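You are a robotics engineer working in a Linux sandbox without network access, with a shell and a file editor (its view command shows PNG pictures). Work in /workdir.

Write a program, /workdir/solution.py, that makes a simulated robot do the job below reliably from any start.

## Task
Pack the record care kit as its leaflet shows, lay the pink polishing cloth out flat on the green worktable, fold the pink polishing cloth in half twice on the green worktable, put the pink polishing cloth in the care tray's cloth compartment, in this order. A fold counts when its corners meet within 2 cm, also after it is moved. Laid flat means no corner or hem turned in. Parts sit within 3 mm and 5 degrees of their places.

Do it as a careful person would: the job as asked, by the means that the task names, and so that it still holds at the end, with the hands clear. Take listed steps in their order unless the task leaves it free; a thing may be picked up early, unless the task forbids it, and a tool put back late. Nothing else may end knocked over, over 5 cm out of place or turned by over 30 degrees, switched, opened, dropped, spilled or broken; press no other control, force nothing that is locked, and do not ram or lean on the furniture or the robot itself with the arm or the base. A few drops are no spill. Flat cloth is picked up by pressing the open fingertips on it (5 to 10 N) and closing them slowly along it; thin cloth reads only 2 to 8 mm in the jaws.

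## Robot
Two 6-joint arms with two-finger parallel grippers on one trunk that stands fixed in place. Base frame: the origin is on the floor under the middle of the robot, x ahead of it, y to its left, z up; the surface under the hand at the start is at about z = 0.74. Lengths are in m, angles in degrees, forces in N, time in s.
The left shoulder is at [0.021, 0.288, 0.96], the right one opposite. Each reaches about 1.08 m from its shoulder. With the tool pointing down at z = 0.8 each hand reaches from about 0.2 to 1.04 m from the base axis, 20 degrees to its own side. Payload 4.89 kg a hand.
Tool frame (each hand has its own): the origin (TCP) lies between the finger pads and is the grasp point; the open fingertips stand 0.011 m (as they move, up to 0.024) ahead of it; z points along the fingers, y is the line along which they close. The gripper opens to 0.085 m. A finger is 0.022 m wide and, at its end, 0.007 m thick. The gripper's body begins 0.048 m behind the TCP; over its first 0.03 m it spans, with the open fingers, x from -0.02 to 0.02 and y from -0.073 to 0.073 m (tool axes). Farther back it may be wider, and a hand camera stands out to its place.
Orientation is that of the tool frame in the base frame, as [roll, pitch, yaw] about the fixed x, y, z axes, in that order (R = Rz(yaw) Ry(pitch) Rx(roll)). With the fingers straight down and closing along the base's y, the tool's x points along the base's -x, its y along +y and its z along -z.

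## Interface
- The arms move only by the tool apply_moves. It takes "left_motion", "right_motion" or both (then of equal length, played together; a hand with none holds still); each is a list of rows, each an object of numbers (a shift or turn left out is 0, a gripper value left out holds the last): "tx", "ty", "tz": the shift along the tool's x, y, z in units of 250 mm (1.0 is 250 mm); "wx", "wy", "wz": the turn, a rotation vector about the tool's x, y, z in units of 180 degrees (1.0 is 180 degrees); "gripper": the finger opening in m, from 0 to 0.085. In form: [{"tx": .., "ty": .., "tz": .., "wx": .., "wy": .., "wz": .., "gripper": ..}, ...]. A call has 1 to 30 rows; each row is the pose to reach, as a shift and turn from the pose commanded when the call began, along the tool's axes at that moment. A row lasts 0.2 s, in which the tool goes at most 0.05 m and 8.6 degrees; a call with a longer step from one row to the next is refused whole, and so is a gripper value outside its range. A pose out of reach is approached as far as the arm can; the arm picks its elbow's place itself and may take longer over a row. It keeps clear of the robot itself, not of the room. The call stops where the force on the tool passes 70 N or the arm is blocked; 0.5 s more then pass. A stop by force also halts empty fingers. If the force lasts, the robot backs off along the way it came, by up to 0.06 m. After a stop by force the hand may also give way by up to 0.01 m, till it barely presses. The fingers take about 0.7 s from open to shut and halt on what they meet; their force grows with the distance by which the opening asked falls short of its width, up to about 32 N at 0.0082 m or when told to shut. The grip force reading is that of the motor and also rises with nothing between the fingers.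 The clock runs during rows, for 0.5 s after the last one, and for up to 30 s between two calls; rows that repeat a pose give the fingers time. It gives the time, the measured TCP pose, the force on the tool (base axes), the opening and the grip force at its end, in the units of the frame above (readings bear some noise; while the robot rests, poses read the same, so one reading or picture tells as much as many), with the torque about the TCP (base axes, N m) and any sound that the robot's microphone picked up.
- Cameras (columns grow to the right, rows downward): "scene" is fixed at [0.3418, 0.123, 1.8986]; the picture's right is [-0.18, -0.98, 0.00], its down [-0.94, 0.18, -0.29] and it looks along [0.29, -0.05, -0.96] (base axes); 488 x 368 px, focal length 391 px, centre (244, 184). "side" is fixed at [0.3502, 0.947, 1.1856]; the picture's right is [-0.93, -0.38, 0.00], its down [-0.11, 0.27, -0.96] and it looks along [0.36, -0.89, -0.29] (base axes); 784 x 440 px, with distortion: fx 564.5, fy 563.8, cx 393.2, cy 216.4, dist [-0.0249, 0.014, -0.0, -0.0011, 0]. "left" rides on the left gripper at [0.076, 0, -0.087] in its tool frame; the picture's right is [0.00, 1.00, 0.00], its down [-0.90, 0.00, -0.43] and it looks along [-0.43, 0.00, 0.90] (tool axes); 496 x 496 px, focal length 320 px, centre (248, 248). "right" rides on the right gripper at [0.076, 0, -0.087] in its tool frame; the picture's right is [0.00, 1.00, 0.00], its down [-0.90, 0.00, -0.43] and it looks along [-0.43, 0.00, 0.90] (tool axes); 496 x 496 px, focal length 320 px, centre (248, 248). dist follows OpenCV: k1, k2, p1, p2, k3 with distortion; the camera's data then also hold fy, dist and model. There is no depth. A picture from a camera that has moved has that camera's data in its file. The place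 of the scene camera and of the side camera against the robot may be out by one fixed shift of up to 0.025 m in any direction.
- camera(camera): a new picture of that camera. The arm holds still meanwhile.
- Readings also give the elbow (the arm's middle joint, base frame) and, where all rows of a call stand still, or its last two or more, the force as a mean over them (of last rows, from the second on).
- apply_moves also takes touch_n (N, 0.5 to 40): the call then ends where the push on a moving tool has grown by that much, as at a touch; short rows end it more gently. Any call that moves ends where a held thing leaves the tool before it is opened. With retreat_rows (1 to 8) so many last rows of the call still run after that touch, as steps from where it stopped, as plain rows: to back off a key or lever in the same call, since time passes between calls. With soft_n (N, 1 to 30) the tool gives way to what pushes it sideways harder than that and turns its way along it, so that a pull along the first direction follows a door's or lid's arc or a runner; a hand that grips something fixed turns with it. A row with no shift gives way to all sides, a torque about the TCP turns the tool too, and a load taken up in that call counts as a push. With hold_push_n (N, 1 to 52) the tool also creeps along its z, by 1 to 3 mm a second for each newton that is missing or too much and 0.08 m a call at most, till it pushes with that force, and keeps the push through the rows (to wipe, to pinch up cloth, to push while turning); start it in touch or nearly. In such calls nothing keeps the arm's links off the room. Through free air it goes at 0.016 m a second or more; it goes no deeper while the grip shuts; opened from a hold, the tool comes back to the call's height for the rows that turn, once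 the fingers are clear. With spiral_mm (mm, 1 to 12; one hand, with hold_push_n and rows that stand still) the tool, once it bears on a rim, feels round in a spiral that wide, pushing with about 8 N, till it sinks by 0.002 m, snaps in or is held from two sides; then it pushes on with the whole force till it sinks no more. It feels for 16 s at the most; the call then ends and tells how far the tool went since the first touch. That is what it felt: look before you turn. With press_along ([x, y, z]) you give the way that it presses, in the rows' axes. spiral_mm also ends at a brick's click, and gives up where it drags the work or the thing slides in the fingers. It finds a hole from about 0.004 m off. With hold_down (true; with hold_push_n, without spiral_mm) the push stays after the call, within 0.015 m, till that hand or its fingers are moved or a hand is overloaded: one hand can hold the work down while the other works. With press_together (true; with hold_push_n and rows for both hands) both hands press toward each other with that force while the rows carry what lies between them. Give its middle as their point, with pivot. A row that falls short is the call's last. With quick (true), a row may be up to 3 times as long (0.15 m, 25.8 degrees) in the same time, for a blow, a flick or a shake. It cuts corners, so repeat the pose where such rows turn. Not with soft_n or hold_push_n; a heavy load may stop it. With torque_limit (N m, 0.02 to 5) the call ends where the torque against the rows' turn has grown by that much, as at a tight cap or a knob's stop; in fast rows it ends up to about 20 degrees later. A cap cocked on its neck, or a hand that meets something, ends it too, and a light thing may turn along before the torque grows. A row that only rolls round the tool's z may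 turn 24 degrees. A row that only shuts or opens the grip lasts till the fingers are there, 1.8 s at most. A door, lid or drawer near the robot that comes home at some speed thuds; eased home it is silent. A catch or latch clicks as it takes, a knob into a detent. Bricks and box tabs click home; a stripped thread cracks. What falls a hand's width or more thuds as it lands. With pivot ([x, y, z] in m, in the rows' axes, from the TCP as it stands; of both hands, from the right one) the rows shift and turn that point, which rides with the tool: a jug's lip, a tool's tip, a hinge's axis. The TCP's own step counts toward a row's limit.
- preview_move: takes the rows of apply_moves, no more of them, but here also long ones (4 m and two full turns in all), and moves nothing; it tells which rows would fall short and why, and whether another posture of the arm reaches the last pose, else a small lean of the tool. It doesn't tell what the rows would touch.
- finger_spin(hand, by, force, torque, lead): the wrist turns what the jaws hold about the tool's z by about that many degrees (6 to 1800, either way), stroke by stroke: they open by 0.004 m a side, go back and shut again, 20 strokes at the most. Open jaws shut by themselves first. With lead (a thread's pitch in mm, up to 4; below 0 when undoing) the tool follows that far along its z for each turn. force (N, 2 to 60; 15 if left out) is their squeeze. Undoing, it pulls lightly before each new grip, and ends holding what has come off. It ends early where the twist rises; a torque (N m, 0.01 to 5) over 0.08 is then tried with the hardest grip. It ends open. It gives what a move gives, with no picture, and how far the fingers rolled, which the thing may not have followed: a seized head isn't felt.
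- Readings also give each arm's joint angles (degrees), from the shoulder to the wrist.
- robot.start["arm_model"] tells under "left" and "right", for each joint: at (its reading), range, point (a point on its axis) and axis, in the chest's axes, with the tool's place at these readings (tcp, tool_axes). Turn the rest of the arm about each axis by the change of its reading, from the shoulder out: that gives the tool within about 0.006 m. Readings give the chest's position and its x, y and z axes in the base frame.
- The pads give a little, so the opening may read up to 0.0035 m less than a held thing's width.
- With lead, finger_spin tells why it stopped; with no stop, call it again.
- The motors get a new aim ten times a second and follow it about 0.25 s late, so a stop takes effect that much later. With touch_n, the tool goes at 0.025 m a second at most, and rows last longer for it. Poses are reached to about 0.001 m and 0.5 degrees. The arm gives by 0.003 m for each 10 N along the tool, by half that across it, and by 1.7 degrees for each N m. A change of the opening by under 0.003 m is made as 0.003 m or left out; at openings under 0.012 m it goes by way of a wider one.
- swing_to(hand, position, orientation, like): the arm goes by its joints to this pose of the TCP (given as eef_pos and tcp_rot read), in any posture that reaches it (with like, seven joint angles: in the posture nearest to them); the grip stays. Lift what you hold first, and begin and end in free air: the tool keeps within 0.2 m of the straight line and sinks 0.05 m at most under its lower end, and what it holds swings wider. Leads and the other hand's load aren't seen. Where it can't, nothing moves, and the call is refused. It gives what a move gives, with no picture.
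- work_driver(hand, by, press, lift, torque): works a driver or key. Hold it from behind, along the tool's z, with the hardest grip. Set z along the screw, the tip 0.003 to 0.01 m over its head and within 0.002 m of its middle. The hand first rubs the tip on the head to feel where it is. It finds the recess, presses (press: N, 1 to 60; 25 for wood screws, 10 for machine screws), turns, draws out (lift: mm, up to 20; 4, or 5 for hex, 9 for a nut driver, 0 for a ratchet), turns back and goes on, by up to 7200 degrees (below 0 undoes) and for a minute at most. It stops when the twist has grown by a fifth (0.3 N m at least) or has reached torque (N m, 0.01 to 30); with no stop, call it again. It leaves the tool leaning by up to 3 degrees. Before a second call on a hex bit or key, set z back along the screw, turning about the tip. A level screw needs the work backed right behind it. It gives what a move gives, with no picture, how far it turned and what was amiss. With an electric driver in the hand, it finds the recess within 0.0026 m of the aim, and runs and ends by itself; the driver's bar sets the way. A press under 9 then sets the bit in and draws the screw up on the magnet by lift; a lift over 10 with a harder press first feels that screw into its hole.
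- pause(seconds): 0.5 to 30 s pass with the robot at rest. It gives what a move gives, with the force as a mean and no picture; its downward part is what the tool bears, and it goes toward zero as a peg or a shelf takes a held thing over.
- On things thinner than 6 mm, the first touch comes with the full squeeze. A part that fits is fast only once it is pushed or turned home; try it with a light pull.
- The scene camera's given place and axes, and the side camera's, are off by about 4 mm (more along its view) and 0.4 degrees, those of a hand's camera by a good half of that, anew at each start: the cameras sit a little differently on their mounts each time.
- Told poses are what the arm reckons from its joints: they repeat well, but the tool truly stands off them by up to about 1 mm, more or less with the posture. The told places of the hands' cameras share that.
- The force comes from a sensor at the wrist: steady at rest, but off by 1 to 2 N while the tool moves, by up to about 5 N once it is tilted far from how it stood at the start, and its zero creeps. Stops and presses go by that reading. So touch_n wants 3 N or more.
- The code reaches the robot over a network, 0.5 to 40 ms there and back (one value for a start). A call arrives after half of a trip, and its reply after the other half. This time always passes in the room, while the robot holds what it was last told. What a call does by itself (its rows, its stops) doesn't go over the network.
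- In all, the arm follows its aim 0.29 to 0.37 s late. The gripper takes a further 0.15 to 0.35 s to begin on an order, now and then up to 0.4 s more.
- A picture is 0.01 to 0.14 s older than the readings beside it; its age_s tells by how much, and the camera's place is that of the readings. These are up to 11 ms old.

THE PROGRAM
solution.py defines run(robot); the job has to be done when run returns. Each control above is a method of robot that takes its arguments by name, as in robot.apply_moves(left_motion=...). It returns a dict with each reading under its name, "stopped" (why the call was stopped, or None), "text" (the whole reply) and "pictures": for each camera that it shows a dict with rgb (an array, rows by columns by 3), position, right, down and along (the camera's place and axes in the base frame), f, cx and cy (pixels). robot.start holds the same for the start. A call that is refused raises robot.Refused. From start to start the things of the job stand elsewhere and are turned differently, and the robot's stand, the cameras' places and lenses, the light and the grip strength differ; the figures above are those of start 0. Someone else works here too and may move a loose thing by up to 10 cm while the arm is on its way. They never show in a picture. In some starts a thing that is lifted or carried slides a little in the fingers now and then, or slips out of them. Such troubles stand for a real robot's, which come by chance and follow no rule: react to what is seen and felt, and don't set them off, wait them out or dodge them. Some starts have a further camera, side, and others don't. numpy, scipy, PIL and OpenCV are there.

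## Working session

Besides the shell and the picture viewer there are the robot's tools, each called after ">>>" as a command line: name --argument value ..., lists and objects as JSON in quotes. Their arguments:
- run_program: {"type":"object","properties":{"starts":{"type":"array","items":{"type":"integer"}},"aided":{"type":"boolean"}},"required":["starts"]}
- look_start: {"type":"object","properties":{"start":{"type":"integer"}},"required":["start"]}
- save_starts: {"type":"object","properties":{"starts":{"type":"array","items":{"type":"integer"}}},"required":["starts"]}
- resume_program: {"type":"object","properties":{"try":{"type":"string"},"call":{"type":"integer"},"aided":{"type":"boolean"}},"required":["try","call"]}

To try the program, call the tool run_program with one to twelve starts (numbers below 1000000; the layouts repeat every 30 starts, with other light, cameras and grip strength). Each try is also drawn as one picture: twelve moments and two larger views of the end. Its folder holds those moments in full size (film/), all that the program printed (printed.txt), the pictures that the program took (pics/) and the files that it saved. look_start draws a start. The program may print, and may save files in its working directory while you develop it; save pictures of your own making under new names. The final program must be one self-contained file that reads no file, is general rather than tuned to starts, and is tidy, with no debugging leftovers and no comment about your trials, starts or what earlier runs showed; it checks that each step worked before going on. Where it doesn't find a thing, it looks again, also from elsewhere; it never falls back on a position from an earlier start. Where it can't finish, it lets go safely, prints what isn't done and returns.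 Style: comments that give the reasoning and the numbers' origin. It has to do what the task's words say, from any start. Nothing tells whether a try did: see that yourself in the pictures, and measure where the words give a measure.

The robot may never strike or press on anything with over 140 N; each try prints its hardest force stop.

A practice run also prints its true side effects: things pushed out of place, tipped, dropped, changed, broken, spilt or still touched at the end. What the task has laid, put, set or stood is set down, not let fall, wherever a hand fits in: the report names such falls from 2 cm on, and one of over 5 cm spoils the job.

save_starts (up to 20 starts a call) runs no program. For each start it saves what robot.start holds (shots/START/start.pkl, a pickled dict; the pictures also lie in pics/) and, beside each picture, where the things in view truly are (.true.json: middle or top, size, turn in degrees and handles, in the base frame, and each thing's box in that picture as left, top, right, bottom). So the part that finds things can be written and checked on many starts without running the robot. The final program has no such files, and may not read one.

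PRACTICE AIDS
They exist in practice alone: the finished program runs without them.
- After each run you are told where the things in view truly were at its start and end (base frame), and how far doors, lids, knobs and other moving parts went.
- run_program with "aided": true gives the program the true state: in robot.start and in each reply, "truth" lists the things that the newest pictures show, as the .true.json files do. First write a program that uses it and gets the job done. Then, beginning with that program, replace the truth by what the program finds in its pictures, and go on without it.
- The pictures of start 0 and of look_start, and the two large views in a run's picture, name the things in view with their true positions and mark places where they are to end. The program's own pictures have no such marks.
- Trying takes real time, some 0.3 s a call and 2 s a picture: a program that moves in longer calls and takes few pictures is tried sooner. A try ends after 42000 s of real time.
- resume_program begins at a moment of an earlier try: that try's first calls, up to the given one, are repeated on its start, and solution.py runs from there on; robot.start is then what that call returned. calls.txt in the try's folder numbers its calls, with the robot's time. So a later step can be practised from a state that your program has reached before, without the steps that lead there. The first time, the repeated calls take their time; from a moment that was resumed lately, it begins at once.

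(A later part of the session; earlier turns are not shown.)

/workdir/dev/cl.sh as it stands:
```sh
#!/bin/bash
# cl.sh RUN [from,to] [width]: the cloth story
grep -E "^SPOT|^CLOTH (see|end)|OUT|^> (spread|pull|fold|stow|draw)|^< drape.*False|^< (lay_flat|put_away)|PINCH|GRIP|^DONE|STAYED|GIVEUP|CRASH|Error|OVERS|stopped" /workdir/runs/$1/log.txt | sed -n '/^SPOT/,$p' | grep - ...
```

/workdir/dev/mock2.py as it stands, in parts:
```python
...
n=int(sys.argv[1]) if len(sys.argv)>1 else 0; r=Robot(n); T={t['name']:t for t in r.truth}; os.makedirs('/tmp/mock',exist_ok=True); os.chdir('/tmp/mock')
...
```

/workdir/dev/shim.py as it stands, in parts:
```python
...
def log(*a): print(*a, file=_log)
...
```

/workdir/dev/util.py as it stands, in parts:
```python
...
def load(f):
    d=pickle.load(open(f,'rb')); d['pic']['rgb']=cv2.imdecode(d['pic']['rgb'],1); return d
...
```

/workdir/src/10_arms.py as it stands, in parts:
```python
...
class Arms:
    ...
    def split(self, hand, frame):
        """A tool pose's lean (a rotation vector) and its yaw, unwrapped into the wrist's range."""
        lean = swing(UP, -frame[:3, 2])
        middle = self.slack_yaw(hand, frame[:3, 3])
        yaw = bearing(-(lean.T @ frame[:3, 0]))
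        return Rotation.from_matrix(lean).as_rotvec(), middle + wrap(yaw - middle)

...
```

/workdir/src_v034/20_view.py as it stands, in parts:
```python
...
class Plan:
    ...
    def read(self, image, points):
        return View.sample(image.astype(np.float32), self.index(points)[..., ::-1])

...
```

View /tmp/m.png

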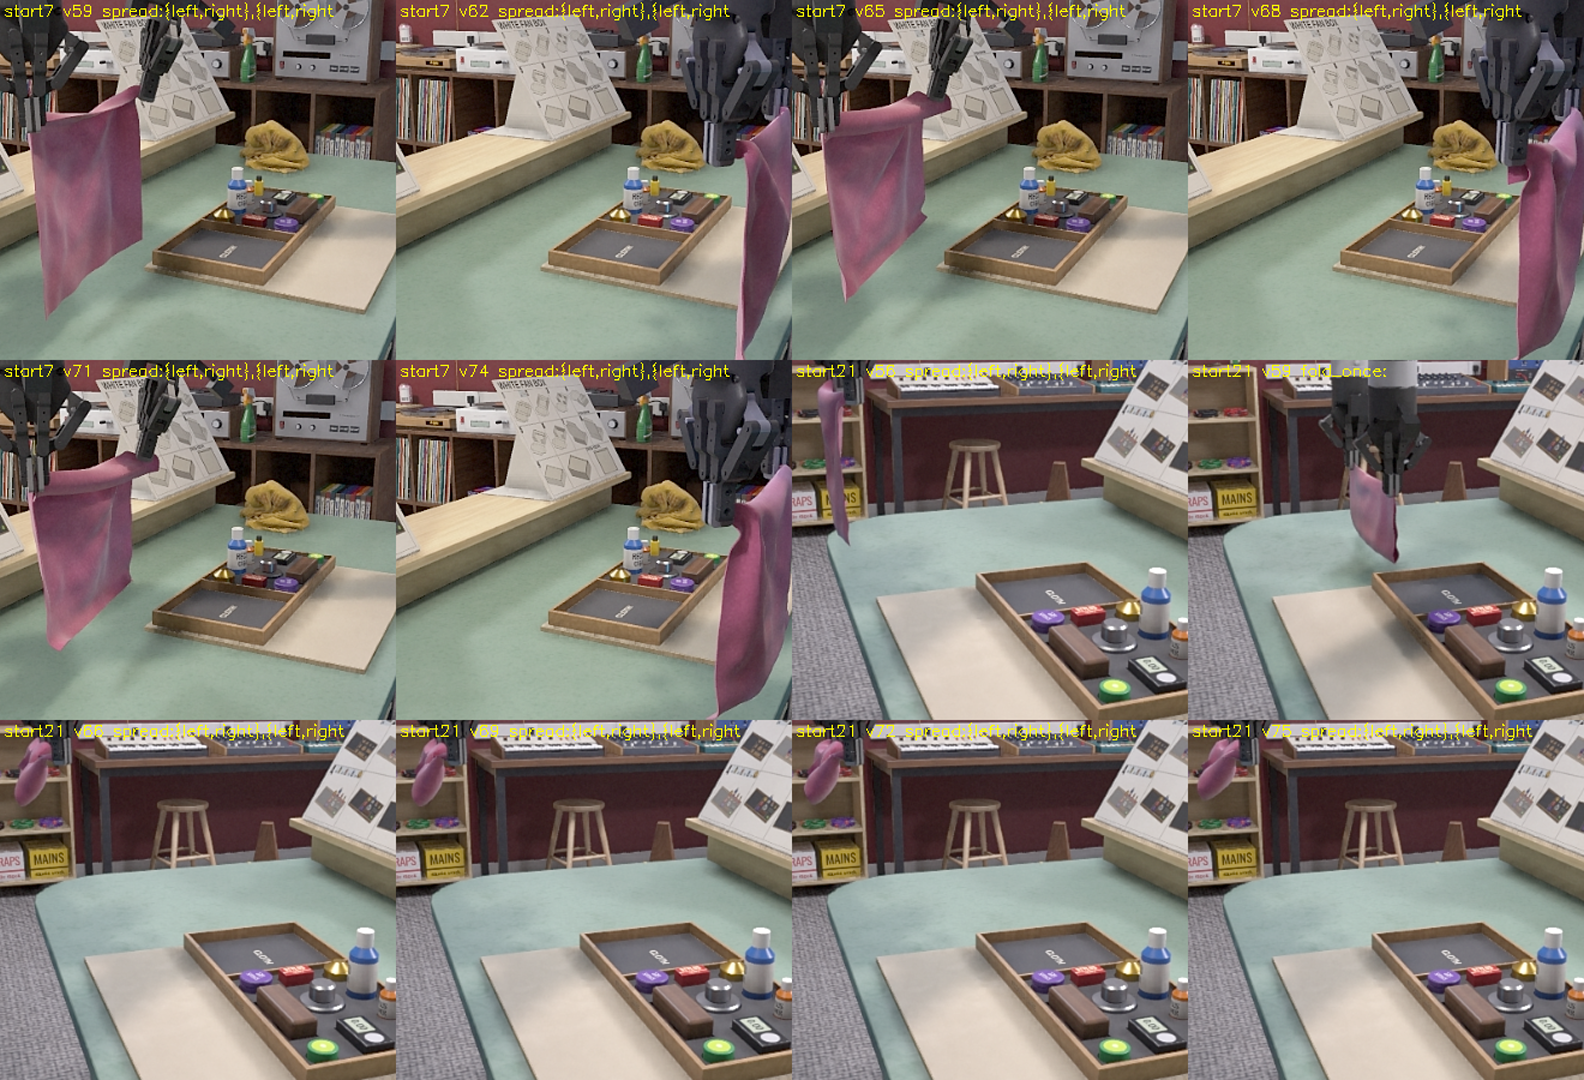

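```bash
cd /workdir/runs && for r in 035_*; do echo $r $(stat -c %y $r/log.txt | cut -c12-19) $(grep -E "^PACKED|^SPOT" -A3 $r/log.txt | grep -oE "real [0-9/]+" | head -1) $(grep -oE "real [0-9/]+" $r/log.txt | tail -1) $(grep -oE " t [0-9.]+" $r/log.txt | tail -1) pics $(ls $r/v*.pkl | wc -l); done; sed -n '/^SPOT/,$p' 035_start7/log.txt | sed -n 30,75p | cut -c1-220; cat ../dev/trace.py ../dev/shim.py
```

```text
035_start0 04:00:28 real 5/945 real 11/4286 t 588.8 pics 78
035_start12 04:01:56 real 6/998 real 13/4303 t 575.8 pics 79
035_start13 04:06:06 real 5/1075 real 9/4549 t 638.6 pics 86
035_start16 03:55:31 real 7/1051 real 10/3913 t 576.6 pics 78
035_start2 03:50:22 real 4/869 real 9/3605 t 516.1 pics 78
035_start21 04:10:24 real 8/983 real 9/4805 t 717.3 pics 92
035_start23 04:01:41 real 8/1192 real 10/4362 t 614.8 pics 83
035_start26 04:02:55 real 7/1010 real 9/4436 t 577.3 pics 78
035_start28 04:05:13 real 5/1034 real 9/4573 t 628.6 pics 83
035_start6 04:11:12 real 5/1549 real 9/4933 t 735.8 pics 102
035_start7 04:02:37 real 4/975 real 13/4414 t 595.0 pics 82
035_start8 04:14:55 real 6/1000 real 10/5076 t 718.5 pics 90
 [200] apply 9 {'quick': True} real 7/1207 t 264.5  ('l', [0.593, 0.4696, 0.9162], [-179.8, 0.0, 97.9], [0.0, -0.5, -0.2], 0.0221) ('r', [0.4835, 0.1134, 0.916], [-179.7, -0.1, -152.7], [-0.4, 0.5, -0.4], 0.0851)
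 [201] apply 3 {'quick': True} real 3/1210 t 265.7  ('l', [0.5924, 0.3899, 0.8866], [179.8, -0.3, 98.6], [-0.2, -0.8, -0.4], 0.0661) ('r', [0.483, 0.1942, 0.8866], [179.9, -0.3, -152.7], [-0.3, -0.3, 0.3], 0.0664)
 [202] apply 5  real 4/1215 t 267.4  ('l', [0.5926, 0.3899, 0.7868], [-179.9, 0.0, 98.1], [-0.2, -0.9, -0.2], 0.0661) ('r', [0.4834, 0.193, 0.7874], [179.7, 0.1, -152.8], [-0.5, 0.6, -0.1], 0.0664)
 [203] apply 4  real 7/1222 t 268.9  ('l', [0.5923, 0.3897, 0.759], [-179.9, 0.0, 98.1], [-0.2, -0.8, -0.1], 0.0661) ('r', [0.4839, 0.1939, 0.7591], [-179.8, 0.2, -152.8], [-0.2, 0.2, 0.0], 0.0664)
 [204] apply 8 {'hold_push_n': 7.0} real 94/1316 t 277.3  ('l', [0.5928, 0.3897, 0.764], [180.0, 0.0, 98.5], [-1.1, -1.1, 7.6], 0.002) ('r', [0.4839, 0.194, 0.7641], [-180.0, 0.2, -153.0], [-1.3, -1.1, 7.2], 0.0028)
 [205] apply 2  real 13/1329 t 278.4  ('l', [0.5924, 0.3895, 0.771], [-179.9, 0.0, 98.5], [-0.4, -0.9, -1.1], 0.002) ('r', [0.4837, 0.1941, 0.7704], [-180.0, 0.3, -153.0], [-0.2, 0.3, -0.5], 0.0028)
  PINCH l 592,390 g66 lean0 -> 2.0; r 483,194 g66 lean0 -> 2.8;
< take  -> True
 [206] apply 3  real 13/1343 t 279.6  ('l', [0.5926, 0.3895, 0.8915], [180.0, 0.0, 98.5], [-0.2, -0.9, -1.4], 0.002) ('r', [0.4837, 0.194, 0.891], [-179.9, 0.1, -153.0], [0.0, 0.1, 0.0], 0.0028)
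 [207] apply 7  real 27/1370 t 281.6  ('l', [0.7364, 0.4064, 1.1038], [179.9, -0.1, 134.8], [-0.7, -0.9, -0.7], 0.002) ('r', [0.731, 0.1873, 1.1015], [-178.9, 21.7, -134.8], [-0.9, 1.7, -1.1], 0.0028)
 [208] apply 16 {'touch_n': 3} real 22/1392 t 283.2 stopped in row 5 (right hand): the force on the tool changed by as much as was asked; the commanded pose now lies on the row's line, as far along as the tool got ('l', 
 [209] apply 2  real 13/1405 t 284.2  ('l', [0.7372, 0.417, 1.0497], [-179.9, 0.1, 135.1], [-0.3, -0.9, 0.0], 0.0011) ('r', [0.7314, 0.1775, 1.0484], [-178.7, 15.5, -135.1], [-0.4, 1.4, -0.1], 0.0025)
 [210] pic v059 side spread:{left,right},{left,right
CLOTH hanging 731,177,312 741,414,291 740,414,59 754,167,75 open 0.14 top 312 d 238 232 248 238 x 347 328
  GRIP l:1/7 r:0/28 235 [-1. -0.]
 [211] apply 22  real 69/1476 t 289.4  ('l', [0.4572, 0.4163, 0.77], [180.0, -0.1, 135.1], [0.1, -1.1, -0.9], 0.0011) ('r', [0.4557, 0.1805, 0.7705], [-179.8, -0.4, -135.0], [0.2, 0.4, 0.1], 0.0025)
< drape (left,right),[-1. -0.],0.245,0.035 -> True
 [212] pic v060 scene spread:{left,right},{left,right
CLOTH letgo 456,181,34 461,413,12 698,423,1 687,167,1 open 0.88 top 34 d 233 237 256 234 x 344 334
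 [213] apply 1  real 14/1491 t 290.6  ('l', [0.4575, 0.4168, 0.7701], [180.0, -0.2, 135.1], [0.4, -1.1, -0.7], 0.0224) ('r', [0.4557, 0.1805, 0.7706], [179.7, -0.5, -135.0], [0.2, 0.3, 0.3], 0.0216)
 [214] apply 3  real 11/1502 t 291.9  ('l', [0.4576, 0.4166, 0.82], [180.0, -0.2, 135.1], [0.1, -0.8, -0.9], 0.0224) ('r', [0.4556, 0.1805, 0.821], [179.7, -0.5, -135.0], [-0.4, 0.1, -0.1], 0.0216)
< spread {left,right},{left,right},[-1. -0.] -> None
 [215] apply 2  real 4/1506 t 292.9  ('l', [0.4574, 0.4165, 0.8904], [180.0, -0.1, 135.1], [-0.3, -1.1, -0.7], 0.0224) ('r', [0.4552, 0.1802, 0.8902], [179.7, -0.5, -135.0], [0.0, 0.5, 0.0], 0.0216)
 [216] apply 5 {'quick': True} real 7/1512 t 294.6  ('l', [0.4188, 0.6195, 1.0197], [179.8, 0.3, -179.6], [-0.4, -0.9, -0.7], 0.0221)
 [217] apply 10 {'quick': True} real 8/1520 t 297.3  ('r', [0.5603, 0.26, 1.0388], [179.7, -12.0, 65.0], [-0.8, 1.3, -0.4], 0.0851)
 [218] pic v061 right lay_flat:
CLOTH see 446,173,22 444,416,3 698,423,1 687,167,1 open 0.95 top 22 d 244 254 256 242 x 356 348
  OUT sides [254. 249. 247. 255.] span 262 262 area 0.946 True 699,421:0.75*2 687,166:0.66*3 446,416:0.63*1 441,167:0.59*0
> spread {left,right},{left,right},[1. 0.]
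 [219] apply 14 {'quick': True} real 13/1534 t 300.8  ('l', [0.6875, 0.4902, 0.9167], [180.0, 0.2, 44.3], [-0.3, -1.1, -0.6], 0.0221) ('r', [0.6757, 0.0978, 0.9175], [-179.9, -0.2, -48.1], [-0.4, 0.7, 0.1], 0.0851)
 [220] apply 3 {'quick': True} real 4/1538 t 302.0  ('l', [0.6871, 0.4101, 0.8875], [179.9, 0.1, 44.3], [-0.3, -0.8, -0.2], 0.0664) ('r', [0.6754, 0.1783, 0.8874], [-180.0, -0.2, -48.1], [-0.5, 0.2, 0.0], 0.0664)
 [221] apply 5  real 5/1543 t 303.7  ('l', [0.6877, 0.4102, 0.787], [-180.0, -0.1, 44.3], [-0.4, -0.8, -0.1], 0.0664) ('r', [0.6757, 0.1783, 0.7873], [-179.9, -0.2, -48.1], [-0.4, 0.2, 0.1], 0.0664)
 [222] apply 4  real 6/1549 t 305.1  ('l', [0.6876, 0.4103, 0.759], [-180.0, -0.1, 44.3], [-0.6, -1.0, -0.3], 0.0664) ('r', [0.6762, 0.1778, 0.759], [179.9, 0.2, -47.7], [-0.5, -0.1, 0.4], 0.0664)
 [223] apply 8 {'hold_push_n': 7.0} real 124/1673 t 314.4  ('l', [0.6879, 0.4102, 0.7638], [-180.0, 0.1, 44.2], [-1.0, -0.6, 7.1], 0.0025) ('r', [0.6766, 0.1781, 0.7642], [-179.9, 0.0, -47.7], [-1.5, -0.7, 6.5], 0.0025)
 [224] apply 2  real 16/1689 t 315.4  ('l', [0.6876, 0.4101, 0.7703], [-180.0, 0.1, 44.2], [-0.3, -0.9, -0.7], 0.0025) ('r', [0.6766, 0.1778, 0.7706], [180.0, 0.0, -47.7], [-0.3, 0.0, -0.3], 0.0025)
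  PINCH l 688,410 g66 lean0 -> 2.5; r 676,178 g66 lean0 -> 2.5;
< take  -> True
 [225] apply 3  real 15/1704 t 316.7  ('l', [0.6873, 0.4102, 0.8906], [-180.0, 0.0, 44.2], [-0.4, -1.3, -0.5], 0.0025) ('r', [0.6763, 0.1779, 0.8908], [-179.9, 0.0, -47.7], [-0.2, 0.4, -0.1], 0.0025)
 [226] apply 8  real 31/1735 t 319.8  ('l', [0.4224, 0.4107, 1.1028], [-179.9, -0.1, 45.0], [-0.3, -1.0, -0.6], 0.0025) ('r', [0.4241, 0.1886, 1.1039], [179.9, 0.2, -45.3], [-0.3, 0.2, -0.1], 0.0025)
 [227] apply 15 {'touch_n': 3} real 15/1750 t 321.3 stopped in row 4 (right hand): the force on the tool changed by as much as was asked; the commanded pose now lies on the row's line, as far along as the tool got ('l', 
 [228] apply 2  real 30/1780 t 324.0  ('l', [0.4226, 0.4194, 1.0492], [-179.9, -0.1, 45.0], [-0.6, -1.3, -0.2], 0.0025) ('r', [0.4214, 0.1802, 1.049], [179.8, -0.3, -44.8], [0.0, 0.8, 0.0], 0.0011)
 [229] pic v062 side spread:{left,right},{left,right
CLOTH hanging 426,194,61 386,443,89 428,426,292 412,190,287 open 0.15 top 306 d 254 208 237 226 x 327 322
  GRIP l:2/11 r:3/14 239 [1. 0.]
 [230] apply 22  real 68/1850 t 329.1  ('l', [0.7026, 0.4191, 0.7706], [-179.8, -0.1, 45.0], [-0.9, -1.6, -0.7], 0.0025) ('r', [0.701, 0.182, 0.7701], [179.8, 0.3, -44.8], [-0.5, 0.6, 0.1], 0.0011)
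< drape (left,right),[1. 0.],0.245,0.035 -> True

def _short(x):
    if isinstance(x, Part): return x.name
    if isinstance(x, np.ndarray): return ('T%s/%.0f' % (x[:3, 3].round(4), angle_between(x[:3, 2], UP))) if x.shape == (4, 4) else str(x.round(3)) if x.size < 9 else 'arr'
    if isinstance(x, (tuple, list)): return '(' + ','.join(map(_short, x[:6])) + ')'
    if isinstance(x, dict): return '{' + ','.join(_short(k) for k in x) + '}'
    if isinstance(x, (float, np.floating)): return '%.4g' % x
    if isinstance(x, (bool, np.bool_, int, str, type(None), np.integer)): return str(x)
    return '.'
SPY = []
def trace(owner, *names, enter=False):
    for name in names:
        def wrap_(f, name=name):
            def g(*a, **k):
                args = ','.join(s for s in map(_short, a) if s != '.')
                if enter:
                    log('>', name, args)
                    if SPY: old, SPY[0].tag = SPY[0].tag, name + ':' + args[:24]
                r = f(*a, **k)
                if enter and SPY: SPY[0].tag = old
                log('<', name, args[:40] if enter else args[:120], '->', _short(r)); return r
            return g
        if owner is None: globals()[name] = wrap_(globals()[name])
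        else: setattr(owner, name, wrap_(getattr(owner, name)))
TN = dict(zip([p.name for p in KIT], ['green bubble level', 'walnut record brush', 'purple stylus gel pot', 'black stylus scale', 'silver record weight', 'red stylus box', 'yellow stylus brush', 'orange cleaner bottle', 'blue cleaner bottle', 'brass spindle adapter']))
def report_parts():
    t = TRUTH.get('record care tray')
    if not t: return
    T = pose([*t['centre'][:2], 0], spin(UP, t['yaw'])); bad = []
    for p in KIT:
        q = TRUTH.get(TN[p.name])
        if q and (dist(p.middle(T @ p.pocket), q['centre']) > 0.003 or q['tilt'] > 4): bad.append((p.name, q['centre'], q['tilt']))
    log('RESULT parts not seated:', bad)

# ---- development shim (not part of the final program)
import time as _time, pickle as _pickle, os as _os
np.set_printoptions(precision=4, suppress=True, linewidth=220)
_log = open('log.txt', 'w', buffering=1)
def log(*a): print(*a, file=_log)
TRUTH = {}
class Spy:
    """Wraps the robot: logs calls, keeps the truth, saves pictures with their data."""
    def __init__(s, robot):
        s._r = robot; s.Refused = robot.Refused; s.n = 0; s.t0 = _time.time(); s.tag = ''
        s.start = dict(robot.start); s.note(robot.start); s.last = s.start; s.calls = 0
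        if 'left_eef_pos' not in s.start:
            s.start.update(robot.pause(seconds=0.5))
        if 'arm_model' not in s.start:
            s.start['arm_model'] = {'left': {'point': [[0.06, 0.42, 0]]}, 'right': {'point': [[0.06, -0.42, 0]]}}
        s.meta = []
    def note(s, r):
        for t in r.get('truth', []) or []: TRUTH[t['name']] = t
    def camera(s, camera):
        r = s._r.camera(camera=camera); s.note(r); s.calls += 1
        p = r['pictures'][camera]; s.n += 1
        _pickle.dump(dict(pic={k: (cv2.imencode('.png', v)[1] if k == 'rgb' else v) for k, v in p.items()}, camera=camera, truth=r.get('truth'), all=dict(TRUTH), tag=s.tag,
                          last={k: v for k, v in s.last.items() if k not in ('pictures', 'truth', 'text')}), open('v%03d.pkl' % s.n, 'wb'))
        log(' [%d] pic v%03d' % (s.calls, s.n), camera, s.tag)
        return r
    def preview_move(s, **kw):
        r = s._r.preview_move(**kw); s.calls += 1
        if any('fall short' in k for k in r): log(' [%d] preview' % s.calls, r['text'].replace('\n', ' | ')[:300])
        return r
    def __getattr__(s, name):
        f = getattr(s._r, name)
        def call(**kw):
            t0 = _time.time(); r = f(**kw); s.last = r; s.calls += 1
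            hs = [h for h in HANDS if h + '_motion' in kw] or HANDS
            n = len(kw.get(hs[0] + '_motion', []))
            log(' [%d]' % s.calls, name[:5], n, {k: v for k, v in kw.items() if 'motion' not in k} or '', 'real %.0f/%.0f' % (_time.time() - t0, _time.time() - s.t0), 't', r.get('time'), r['stopped'] or '',
                *[(h[0], r[h + '_eef_pos'], r[h + '_tcp_rot'], r[h + '_ft_force'], r[h + '_finger_gap']) for h in hs],
                *[l for l in r['text'].split('\n') if not l.startswith(('time', 'left', 'right', 'chest', 'truth'))])
            return r
        return call
```

```bash
cd /workdir/dev && python cs.py 6 0 5 035_start6 035_start12 035_start16 && cp /tmp/m.png /tmp/a.png; python cs.py 6 0 5 035_start23 035_start26 035_start28 && cp /tmp/m.png /tmp/b.png; for s in 6 12; do echo == $s; ./cl.sh 035_start$s 1,42 130 | grep -v OUT; done
```

```text
== 6
SPOT [0.58 0.2 ] 0.8200000000000001 [0.57, -0.18, 0.74]
see 667,485,1 661,384,1 722,296,1 547,360,1 open 0.33 top 56 d 101 107 186 173 x 197 116
> spread [-1. -0.]
 [288] apply 8 {'hold_push_n': 7.0} t 384.6 stopped in row 5 (right hand): the held thing left the tool;
  PINCH l 671,475 g66 lean0 -> 2.0; r 565,356 g66 lean16 -> 0.7;
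 [292] apply 8  t 392.9 stopped in row 6 (right hand): the held thing left the tool;
> draw left,-58.2
see 465,66,3 640,188,19 673,213,1 470,179,4 open 0.37 top 46 d 214 45 206 113 x 255 171
> pull ([0.673 0.215],[0.993 0.117],89.84,0.6785,0.65)
  PINCH l 658,213 g66 lean0 -> 2.4;
> draw left,-135,True
see 672,258,7 549,271,2 464,95,1 568,207,1 open 0.32 top 37 d 124 195 153 116 x 264 67
> spread [-1. -0.]
  PINCH l 565,251 g42 lean0 -> 0.0; r 482,104 g66 lean0 -> 3.1;
  PINCH l 558,261 g66 lean0 -> 8.5;
  GRIP l:1/8 r:2/19 203 [-1. -0.]
see 699,325,1 454,316,11 436,89,2 678,69,2 open 0.89 top 22 d 245 228 243 257 x 353 334
> spread [1. 0.]
  PINCH l 687,316 g66 lean0 -> 3.1; r 668,85 g66 lean0 -> 2.0;
  GRIP l:0/8 r:3/17 231 [1. 0.]
see 710,323,2 468,306,10 547,123,1 721,83,5 open 0.83 top 37 d 243 200 179 240 x 258 337
> spread [-1. -0.]
  PINCH l 696,315 g66 lean0 -> 3.1; r 483,291 g42 lean0 -> 2.4;
see 716,319,12 503,292,15 498,157,2 745,184,4 open 0.53 top 31 d 215 136 248 138 x 272 265
> spread [1. 0.]
 [383] apply 8 {'hold_push_n': 7.0} t 592.8 stopped in row 6 (left hand): the held thing left the tool;
  PINCH l 732,195 g66 lean0 -> 0.0; r 504,174 g66 lean0 -> 2.7;
  PINCH l 723,203 g42 lean0 -> 0.7;
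 [391] apply 11  t 608.6 stopped in row 8 (left hand): the held thing left the tool;
> draw right,113.2
see 709,167,12 564,116,1 484,73,1 641,180,3 open 0.27 top 59 d 154 91 190 70 x 244 100
> spread [-1. -0.]
 [408] apply 8 {'hold_push_n': 7.0} t 640.8 stopped in row 6 (left hand): the held thing left the tool;
  PINCH l 693,165 g66 lean0 -> 2.7; r 498,147 g42 lean0 -> 2.7;
see 719,167,13 500,156,1 475,70,1 650,195,4 open 0.31 top 40 d 220 90 215 75 x 263 155
== 12
SPOT [0.58  0.245] 0.825 [0.57, -0.13, 0.74]
see 546,527,3 581,445,1 633,349,1 474,373,1 open 0.3 top 64 d 89 109 161 170 x 198 129
> spread [1. 0.]
  PINCH l 552,518 g66 lean0 -> 1.6; r 621,348 g66 lean16 -> 2.6;
  GRIP l:0/11 r:2/13 355 [1. 0.]
see 685,451,1 560,233,7 736,90,1 564,267,1 open 0.51 top 15 d 251 227 247 220 x 365 35
> pull ([0.56  0.233],[-0.941 -0.338],106.4,0.3715,0.254)
  PINCH l 575,238 g66 lean0 -> 3.2;
> draw left,50.78,False
see 497,375,1 458,133,2 655,50,1 460,149,2 open 0.47 top 22 d 245 214 219 229 x 361 16
> spread [-1. -0.]
 [221] apply 8 {'hold_push_n': 7.0} t 332.1 stopped in row 4 (left hand): the held thing left the tool;
  PINCH l 503,358 g66 lean0 -> 2.9; r 472,145 g66 lean0 -> 2.9;
  GRIP l:0/20 r:3/4 215 [-1. -0.]
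see 445,364,7 457,144,1 641,66,1 452,140,2 open 0.43 top 32 d 220 200 203 224 x 357 6
> pull ([0.443 0.133],[-0.859 -0.512],73.33,0.6684,0.249)
  PINCH l 457,141 g66 lean0 -> 2.6;
> draw left,45,True
see 531,281,1 485,141,1 542,173,1 477,138,1 open 0.25 top 46 d 147 65 74 153 x 109 9
> spread [-1. -0.]
 [255] apply 8 {'hold_push_n': 7.0} t 395.0 stopped in row 5 (right hand): the held thing left the tool;
  PINCH l 562,274 g42 lean0 -> 2.6; r 484,137 g66 lean0 -> 3.2;
  GRIP l:0/23 r:1/4 155 [-1. -0.]
see 419,327,1 456,168,1 624,134,3 451,161,1 open 0.36 top 50 d 163 171 175 169 x 282 9
> spread [-1. -0.]
 [275] apply 8 {'hold_push_n': 7.0} t 432.8 stopped in row 5 (right hand): the held thing left the tool;
  PINCH l 436,341 g66 lean0 -> 2.9; r 451,162 g66 lean0 -> 3.2;
  GRIP l:0/3 r:3/6 195 [-1. -0.]
see 448,347,1 478,142,1 633,102,1 450,142,1 open 0.39 top 47 d 207 160 187 205 x 307 28
> pull ([0.439 0.135],[-0.622 -0.783],64.36,0.5639,0.24)
  PINCH l 449,148 g66 lean0 -> 3.5;
> draw left,45,True
see 535,270,1 498,144,1 618,226,1 478,132,1 open 0.24 top 48 d 131 145 169 149 x 94 23
> spread [-1. -0.]
```

View /tmp/a.png

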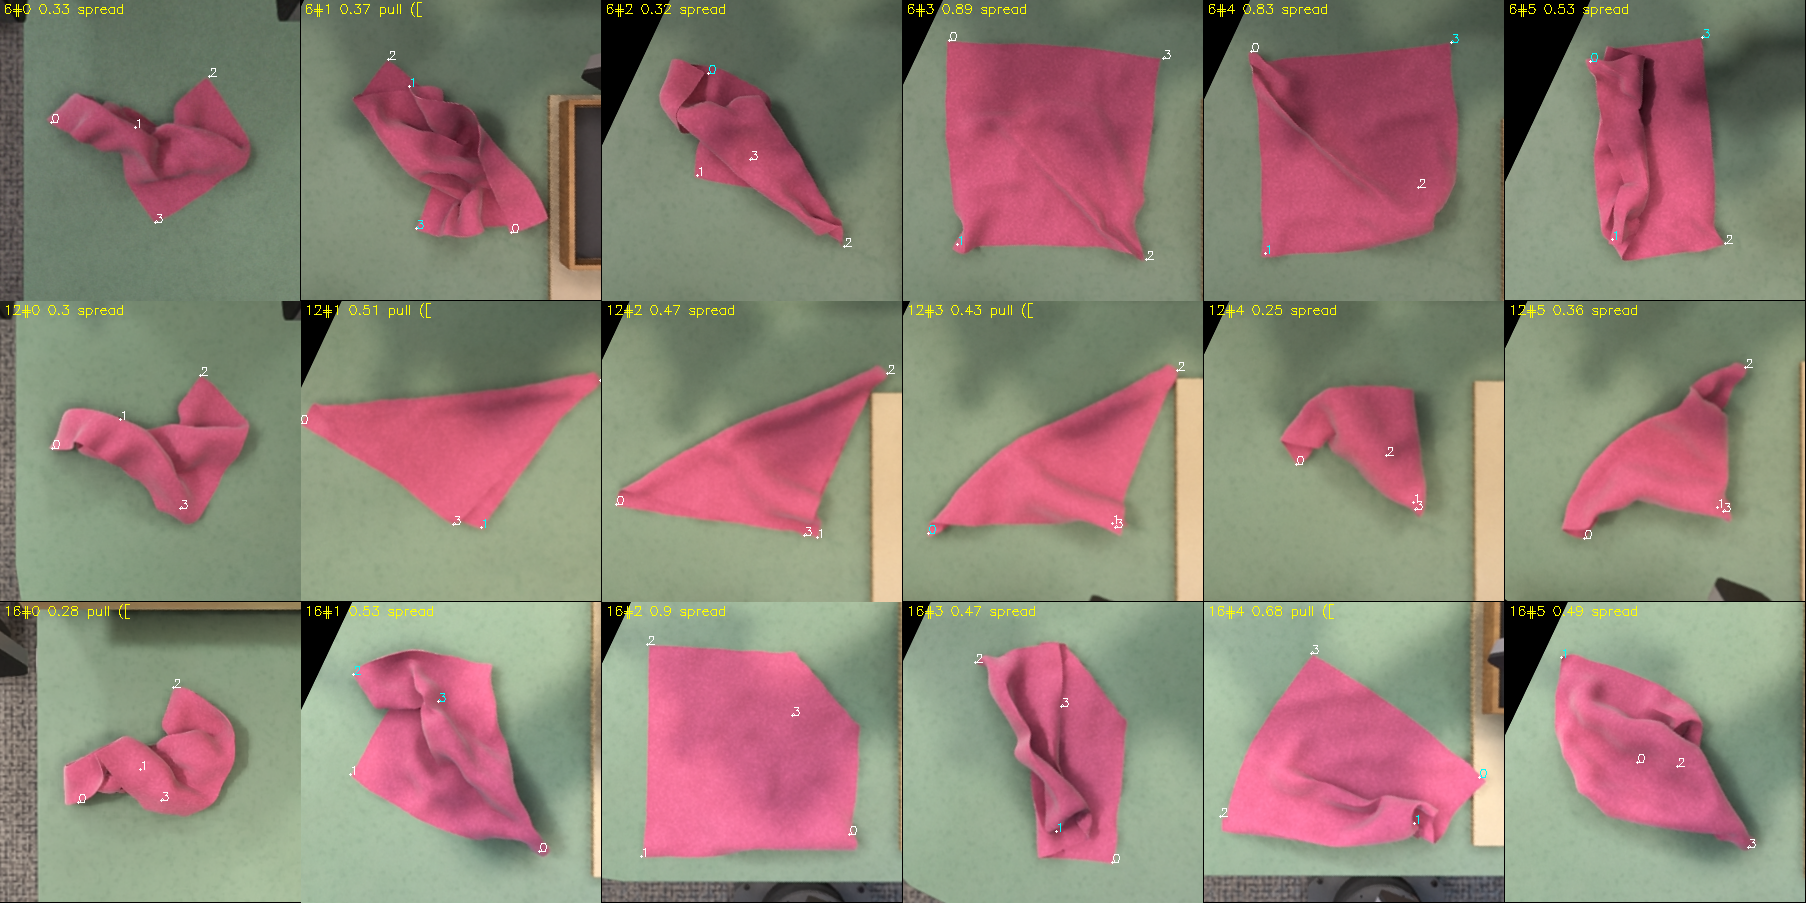

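View /tmp/b.png

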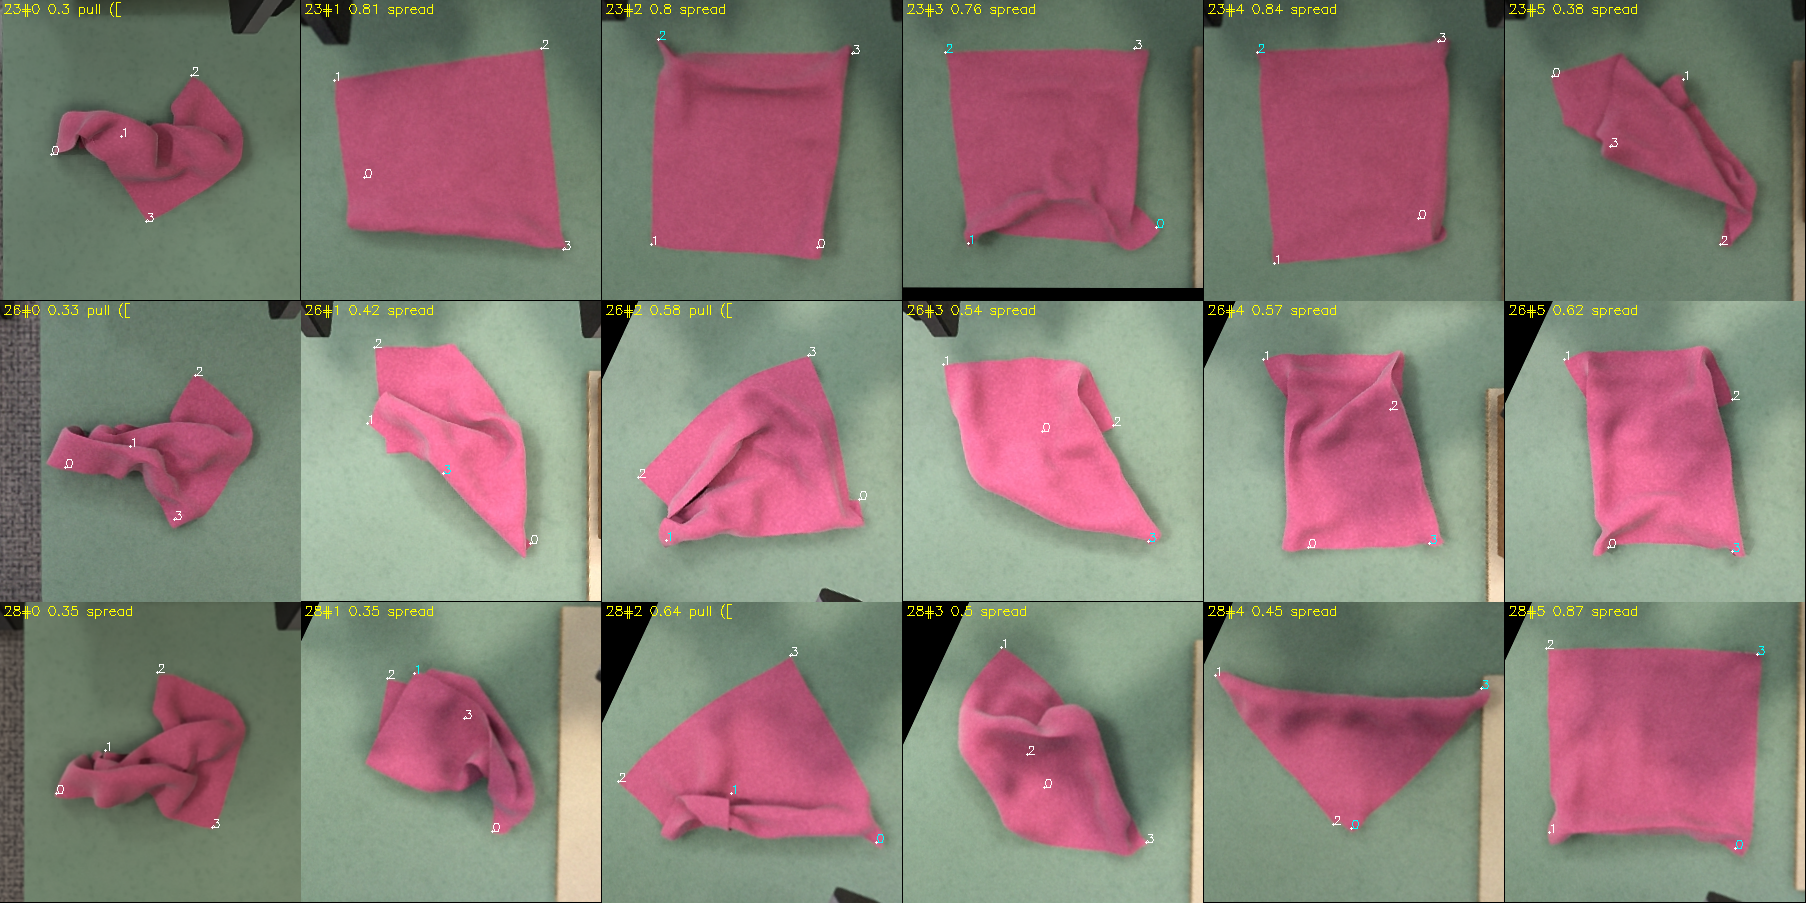

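```bash
cd /workdir/dev && cat > hang.py <<'E'
"""hang.py RUNGLOB: hem lengths before / hanging / after each two-hand spread"""
import sys,glob,re,numpy as np
for f in sorted(glob.glob(f'/workdir/runs/{sys.argv[1]}/log.txt')):
    L=open(f).read().split('\n'); P=lambda l:np.array([[float(x) for x in c.split(',')] for c in l.split()[2:6]])
    for i,l in enumerate(L):
        m=re.match(r'  GRIP l:(\d)/(\d+) r:(\d)/(\d+) (\d+) \[ ?(-?1)',l)
        if not m or int(m[2])>30 or int(m[4])>30 or (int(m[1])-int(m[3]))%2==0: continue
        a,b=int(m[1]),int(m[3]); a2=(a+(a-b))%4; b2=(b+(b-a))%4; way=int(m[6])
        bef=[x for x in L[:i] if x.startswith('CLOTH see')][-1]; h=L[i-1]; aft=next((x for x in L[i:] if x.startswith('CLOTH see')),None)
        if not aft: continue
        D=lambda C:'%3.0f %3.0f %3.0f'%tuple(np.linalg.norm(C[p]-C[q]) for p,q in((a,a2),(b,b2),(a2,b2)))
        H=P(h); x0=(H[a,0]+H[b,0])/2
        print(f.split('/')[-2][4:].ljust(8),'%+d'%way,f'{a}/{m[2]:>2} {b}/{m[4]:>2}','|',D(P(bef)),bef.split()[7].ljust(4),'|',D(H),'lead %3.0f %3.0f z %3.0f %3.0f'%(way*(H[a2,0]-x0),way*(H[b2,0]-x0),H[a2,2],H[b2,2]),'|',D(P(aft)),aft.split()[7])
E
python hang.py '03[45]_*'
```

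```text
start0   +1 1/ 3 2/13 | 160 167 237 0.68 | 222 213 237 lead -14 -28 z  65  83 | 248 246 253 0.94
start0   +1 2/30 3/ 5 | 254 244 240 0.96 | 225 188 235 lead -26  -6 z  83  98 | 244 230 251 0.91
start0   -1 1/14 0/28 | 244 230 236 0.91 | 216 209 251 lead  -9 -22 z  73 100 | 254 249 254 0.96
start0   +1 2/27 3/26 | 254 249 241 0.96 | 214 211 246 lead -51 -22 z  84  67 | 247 249 253 0.94
start12  -1 0/20 3/ 4 | 245 219 214 0.47 | 224 186 172 lead  -6 -24 z 272 108 | 220 203 200 0.43
start12  -1 0/23 1/ 4 | 153  65  74 0.25 | 166 167 164 lead  -6 -20 z 285 122 | 169 171 175 0.36
start12  -1 0/ 3 3/ 6 | 163 175 171 0.36 | 186 171 161 lead -10  -6 z 276 117 | 207 187 160 0.39
start13  -1 0/20 3/16 | 103 191 102 0.33 | 198 222 221 lead -72 -18 z 108  74 | 241 243 251 0.85
start13  +1 1/12 2/ 3 | 241 243 209 0.85 | 214 212 253 lead -31 -29 z  76  75 | 252 239 256 0.93
start13  -1 0/11 3/ 3 | 252 239 246 0.93 | 236 224 251 lead -20   9 z  53  64 | 254 248 257 0.97
start13  -1 0/13 3/ 7 | 245 246 219 0.94 | 222 223 248 lead -42  -6 z  69  63 | 249 244 252 0.95
start13  +1 1/15 2/25 | 249 244 248 0.95 | 230 213 253 lead -22 -24 z  70  79 | 249 244 258 0.97
start16  -1 1/13 0/ 5 | 120 217 107 0.53 | 234 159 135 lead -19  -0 z  64 147 | 254 158 194 0.9
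start16  -1 2/ 4 1/16 | 116  77 197 0.47 | 215 124 240 lead   8  52 z  88 204 | 224  95 251 0.68
start16  +1 1/27 2/10 | 125 236 173 0.66 | 225 200 231 lead  -4 -26 z  81  90 | 236 247 196 0.87
start16  -1 0/13 3/11 | 236 247 229 0.87 | 187 225 243 lead -26   8 z 114  65 | 233 251 246 0.9
start2   -1 1/18 0/11 | 126 135 185 0.49 | 237 144 179 lead -26   8 z  68 141 | 247 173 238 0.89
start2   +1 2/ 7 3/13 | 247 173 250 0.89 | 223 201 244 lead  -5  40 z  64 102 | 214 170 255 0.84
start2   -1 1/15 0/18 | 214 163 236 0.81 | 206 145 228 lead   0 -18 z  89 127 | 203 177 239 0.8
start2   +1 2/25 3/16 | 203 177 240 0.8  | 193 185 236 lead -27  13 z  99  87 | 217 167 250 0.77
start21  +1 1/12 2/ 4 | 130 247 252 0.81 | 216 215 251 lead   4 -24 z  77  72 | 251 255 259 0.98
start21  +1 0/16 3/20 |   5 182  82 0.46 |   5 190  89 lead   4 -52 z 305 266 |   6 195  86 0.44
start21  +1 0/17 3/21 |   6 195  86 0.44 |   9 194  93 lead   6 -50 z 305 257 |   9 200  90 0.43
start23  +1 2/11 3/ 3 | 251 254 121 0.81 | 204 218 238 lead -46  12 z  95  65 | 247 237 199 0.8
start23  +1 2/ 4 3/ 9 | 231 217 227 0.76 | 223 196 201 lead -31  36 z  67  88 | 254 213 181 0.84
start23  +1 0/15 1/11 | 109 203 176 0.38 |  99 220 155 lead  -8 -78 z 192  90 | 113 241 180 0.37
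start23  -1 3/25 2/24 | 113 241 122 0.37 | 223 212 203 lead  -6 -36 z  55  92 | 220 213 225 0.78
start23  +1 0/18 1/ 8 | 220 213 234 0.78 | 218 204 235 lead  32 -18 z  88  91 | 221 232 242 0.82
start26  -1 1/27 0/14 |  91 135 172 0.42 |  68 149 228 lead  -4 -16 z 244 134 |  83 183 251 0.58
start26  -1 0/ 8 3/ 8 | 231 167 164 0.57 | 210 205 170 lead -51  11 z  87  92 | 231 182 208 0.62
start26  -1 1/ 6 0/10 |  36  91 227 0.37 | 154 149 229 lead  -4   4 z 136 137 | 201 133 237 0.77
start26  +1 2/13 3/13 | 201 133 229 0.77 | 192 200 245 lead   0  21 z  95  98 | 214 187 249 0.81
start28  -1 1/ 9 0/27 | 228 230 242 0.45 | 188 230 238 lead  -6 -12 z  92  82 | 221 235 253 0.87
start28  +1 2/17 3/17 | 221 235 226 0.87 | 223 254 247 lead -26 -11 z  76  49 | 212 219 258 0.87
start28  -1 1/13 0/19 | 212 219 246 0.87 | 196 196 250 lead -36 -34 z  93  93 | 197 214 257 0.83
start28  +1 2/16 3/23 | 197 214 245 0.83 | 212 246 246 lead -16   4 z  85  62 | 214 223 254 0.88
start6   -1 1/ 8 2/19 | 124 153 116 0.32 | 230 201 238 lead -35 -23 z  63  92 | 245 243 257 0.89
start6   +1 0/ 8 3/17 | 245 243 228 0.89 | 213 240 238 lead  -8  36 z  73  66 | 243 179 200 0.83
start7   -1 1/ 7 0/28 | 129 203 249 0.64 | 232 238 248 lead  -4 -18 z  59  75 | 254 242 256 0.95
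start7   +1 2/11 3/14 | 254 242 244 0.95 | 208 226 254 lead -34   6 z  89  61 | 213 216 259 0.88
start7   -1 1/13 0/27 | 213 216 243 0.88 | 191 174 252 lead  -2 -38 z  81 106 | 160 209 255 0.79
start7   +1 2/19 3/15 | 160 209 247 0.79 | 173 204 248 lead  -2 -18 z  94  82 | 167 168 255 0.79
start7   -1 1/13 0/28 | 167 168 248 0.79 | 173 172 246 lead  15 -33 z 102 103 | 159 179 255 0.77
start7   +1 2/ 7 3/18 | 159 179 253 0.77 | 190 199 251 lead  10 -16 z  95  89 | 174 170 255 0.79
start8   +1 1/14 2/ 9 | 130 243 232 0.71 | 212 231 252 lead -10 -20 z  78  64 | 249 253 258 0.98
start8   -1 0/20 3/16 |  12  13 256 0.49 | 230 206 253 lead -20 -34 z  65  73 | 246 251 258 0.94
start8   +1 1/ 2 2/11 | 246 251 235 0.94 | 219 216 231 lead -18  24 z  67  75 | 245 245 256 0.93
start8   +1 1/ 4 2/12 | 249 229 213 0.91 | 221 223 242 lead -16 -30 z  65  67 | 244 202 219 0.93
```

```bash
cd /workdir/dev && cat > left.py <<'E'
import json,glob,numpy as np,os
for s in range(30):
    T={}
    for f in glob.glob(f'/workdir/shots/{s}/**/*.true.json',recursive=True):
        d=json.load(open(f)); d=d if isinstance(d,list) else d.get('things',d)
        for t in d: T[t['name']]=t
    tb=T['green worktable']['top']; names=['green bubble level', 'walnut record brush', 'purple stylus gel pot', 'black stylus scale', 'silver record weight', 'red stylus box', 'yellow stylus brush', 'orange cleaner bottle', 'blue cleaner bottle', 'brass spindle adapter']
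    far=[(n.split()[0],round(T[n]['centre'][0]-tb[0],2),round(T[n]['centre'][1]-tb[1],2)) for n in names if n in T and T[n]['centre'][1]-tb[1]>0.15]
    print(s,tb[:2],'side' if glob.glob(f'/workdir/shots/{s}/**/*side*',recursive=True) else '    ',far)
E
python left.py; cat mock2.py | head -60
```

```text
0 [0.72, -0.18] side [('blue', -0.27, 0.25)]
1 [0.72, -0.18] side [('silver', -0.27, 0.15), ('blue', -0.16, 0.3)]
2 [0.77, -0.13] side [('silver', -0.27, 0.29), ('blue', -0.13, 0.25)]
3 [0.72, -0.13] side [('silver', -0.22, 0.19), ('blue', -0.11, 0.27)]
4 [0.62, -0.08] side [('silver', -0.25, 0.16), ('blue', -0.14, 0.32)]
5 [0.62, -0.13] side [('blue', -0.17, 0.29)]
6 [0.57, -0.18] side [('silver', -0.28, 0.16), ('blue', -0.14, 0.27)]
7 [0.72, -0.08] side [('silver', -0.29, 0.18), ('blue', -0.2, 0.24)]
8 [0.62, -0.18] side [('silver', -0.3, 0.17), ('blue', -0.19, 0.28)]
9 [0.62, -0.23] side [('silver', -0.22, 0.29), ('blue', -0.2, 0.18)]
10 [0.67, -0.23] side [('silver', -0.13, 0.25), ('blue', -0.21, 0.26)]
11 [0.62, -0.23] side [('silver', -0.27, 0.16), ('blue', -0.18, 0.2)]
12 [0.57, -0.13] side [('silver', -0.26, 0.18), ('blue', -0.1, 0.28)]
13 [0.67, -0.23] side [('blue', -0.16, 0.25)]
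14 [0.62, -0.18] side [('silver', -0.28, 0.22), ('blue', -0.12, 0.25)]
15 [0.67, -0.23] side [('silver', -0.27, 0.2), ('blue', -0.2, 0.2)]
16 [0.77, -0.18] side [('silver', -0.12, 0.28), ('blue', -0.3, 0.27)]
17 [0.57, -0.23] side [('silver', -0.21, 0.16), ('blue', -0.24, 0.25)]
18 [0.62, -0.18] side [('silver', -0.26, 0.21)]
19 [0.67, -0.08] side [('silver', -0.3, 0.15), ('blue', -0.21, 0.2)]
20 [0.77, -0.18] side [('silver', -0.28, 0.17), ('blue', -0.17, 0.31)]
21 [0.72, -0.13] side [('silver', -0.12, 0.25), ('blue', -0.24, 0.27)]
22 [0.67, -0.18] side [('silver', -0.17, 0.25), ('blue', -0.25, 0.27)]
23 [0.62, -0.28] side [('silver', -0.19, 0.29), ('blue', -0.29, 0.27)]
24 [0.67, -0.23] side [('silver', -0.28, 0.19), ('blue', -0.12, 0.29)]
25 [0.67, -0.18] side [('blue', -0.26, 0.27)]
26 [0.62, -0.23] side [('silver', -0.26, 0.27), ('blue', -0.14, 0.27)]
27 [0.67, -0.18] side [('silver', -0.15, 0.28), ('blue', -0.24, 0.32)]
28 [0.67, -0.13] side [('silver', -0.3, 0.27), ('blue', -0.2, 0.26)]
29 [0.62, -0.28] side [('silver', -0.28, 0.16), ('blue', -0.22, 0.32)]
"""Dry run of the cloth code on drawn pictures: python dev/mock2.py [start]"""
import sys,os,runpy,numpy as np,cv2
sys.path.insert(0,'/workdir/dev'); from mock import *
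n=int(sys.argv[1]) if len(sys.argv)>1 else 0; r=Robot(n); T={t['name']:t for t in r.truth}; os.makedirs('/tmp/mock',exist_ok=True); os.chdir('/tmp/mock')
G=runpy.run_path('/workdir/solution.py'); G=G['run'].__globals__
tx,ty=T['green worktable']['top'][:2]; C=np.array(T['pink polishing cloth']['own_corners'])[:,:2]
d=G['unit'](C[2]-C[3]); l=G['left_of'](d); a=C[3]; b=C[2]
shape=[np.array([a,a+.07*d-.0*l-.05*l, (a+b)/2-.04*l, b-.05*d-.05*l, b, b-.05*d+.05*l,(a+b)/2+.16*l,a+.05*d+.07*l])]
def cam(s,camera):
    p=dict(s.start['pictures'].get(camera,s.start['pictures']['scene']))
    if camera in s.p:
        R=s.R[camera]; p.update(position=s.p[camera]+R@[.076,0,-.087],right=R[:,1],down=R@[-.903,0,-.43],along=R@[-.43,0,.903])
        V=G['View'](p); im=np.zeros((496,496,3),'u1')+90
        P=V.on_plane(np.dstack(np.meshgrid(np.arange(496),np.arange(496))),.74)
        im[(P[...,0]>tx-.32)&(P[...,0]<tx+.27)&(abs(P[...,1]-ty)<.69)]=(117,136,114); im[(P[...,0]>tx-.29)&(P[...,0]<tx+.06)&(abs(P[...,1]-ty)<.2)]=(168,148,123)
        cv2.fillPoly(im,[V.project(np.insert(shape[0],2,.742,axis=1)).clip(-3000,3000).round().astype('i4')],(135,60,80)); p['rgb']=im
    return dict(pictures={camera:p},truth=s.truth,stopped=None,text='')
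Robot.camera=cam
def ts(self): self.tray=G['pose']([*T['record care tray']['centre'][:2],0],G['spin'](G['UP'],T['record care tray']['yaw']))
G['Bench'].take_stock=ts; G['Bench'].track_tray=lambda s,*a: True
sq=np.array([[-1,-1],[1,-1],[1,1],[-1,1.]])
def after(cls,name,f):
    g=getattr(cls,name)
    def h(self,*a,**k): x=g(self,*a,**k); shape[0]=f(self,*a); return x
    setattr(cls,name,h)
def pulled(s,c,*a):
    a=s.landing; d=G['unit'](C[2]-a); l=G['left_of'](d); b=a+.25*d
    return np.array([a,a+.05*d-.05*l,b-.05*d-.05*l,b,b-.05*d+.05*l,(a+b)/2+.16*l,a+.05*d+.05*l])
F=G['Folder']; after(F,'pull',pulled); after(F,'spread',lambda s,*a:s.spot+sq*.128); after(F,'fold_once',lambda s,*a:s.place+sq*[.064,.128]); after(F,'stow',lambda s,*a:s.place+sq*.064); after(F,'fold_twice',lambda s,*a:s.place+sq*.064)
ST=[]; pl=G['Arms'].play
def play(self,tracks,*a,**k):
    for h,t in tracks.items():
        m=max(self.stretch(h,f) for f in t); ST.append(round(m,3))
        if m>.99: G['log']('OVERSTRETCH',h,m)
    return pl(self,tracks,*a,**k)
G['Arms'].play=play
so=F.swing_over
def so2(s,*a): shape[0]=s.spot+[-.05,.064]+sq*.064; return so(s,*a)
F.swing_over=so2
os.environ['NOPACK']='1'; G['run'](r); print(n,'sim time',round(r.t),'max stretch',max(ST))
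```

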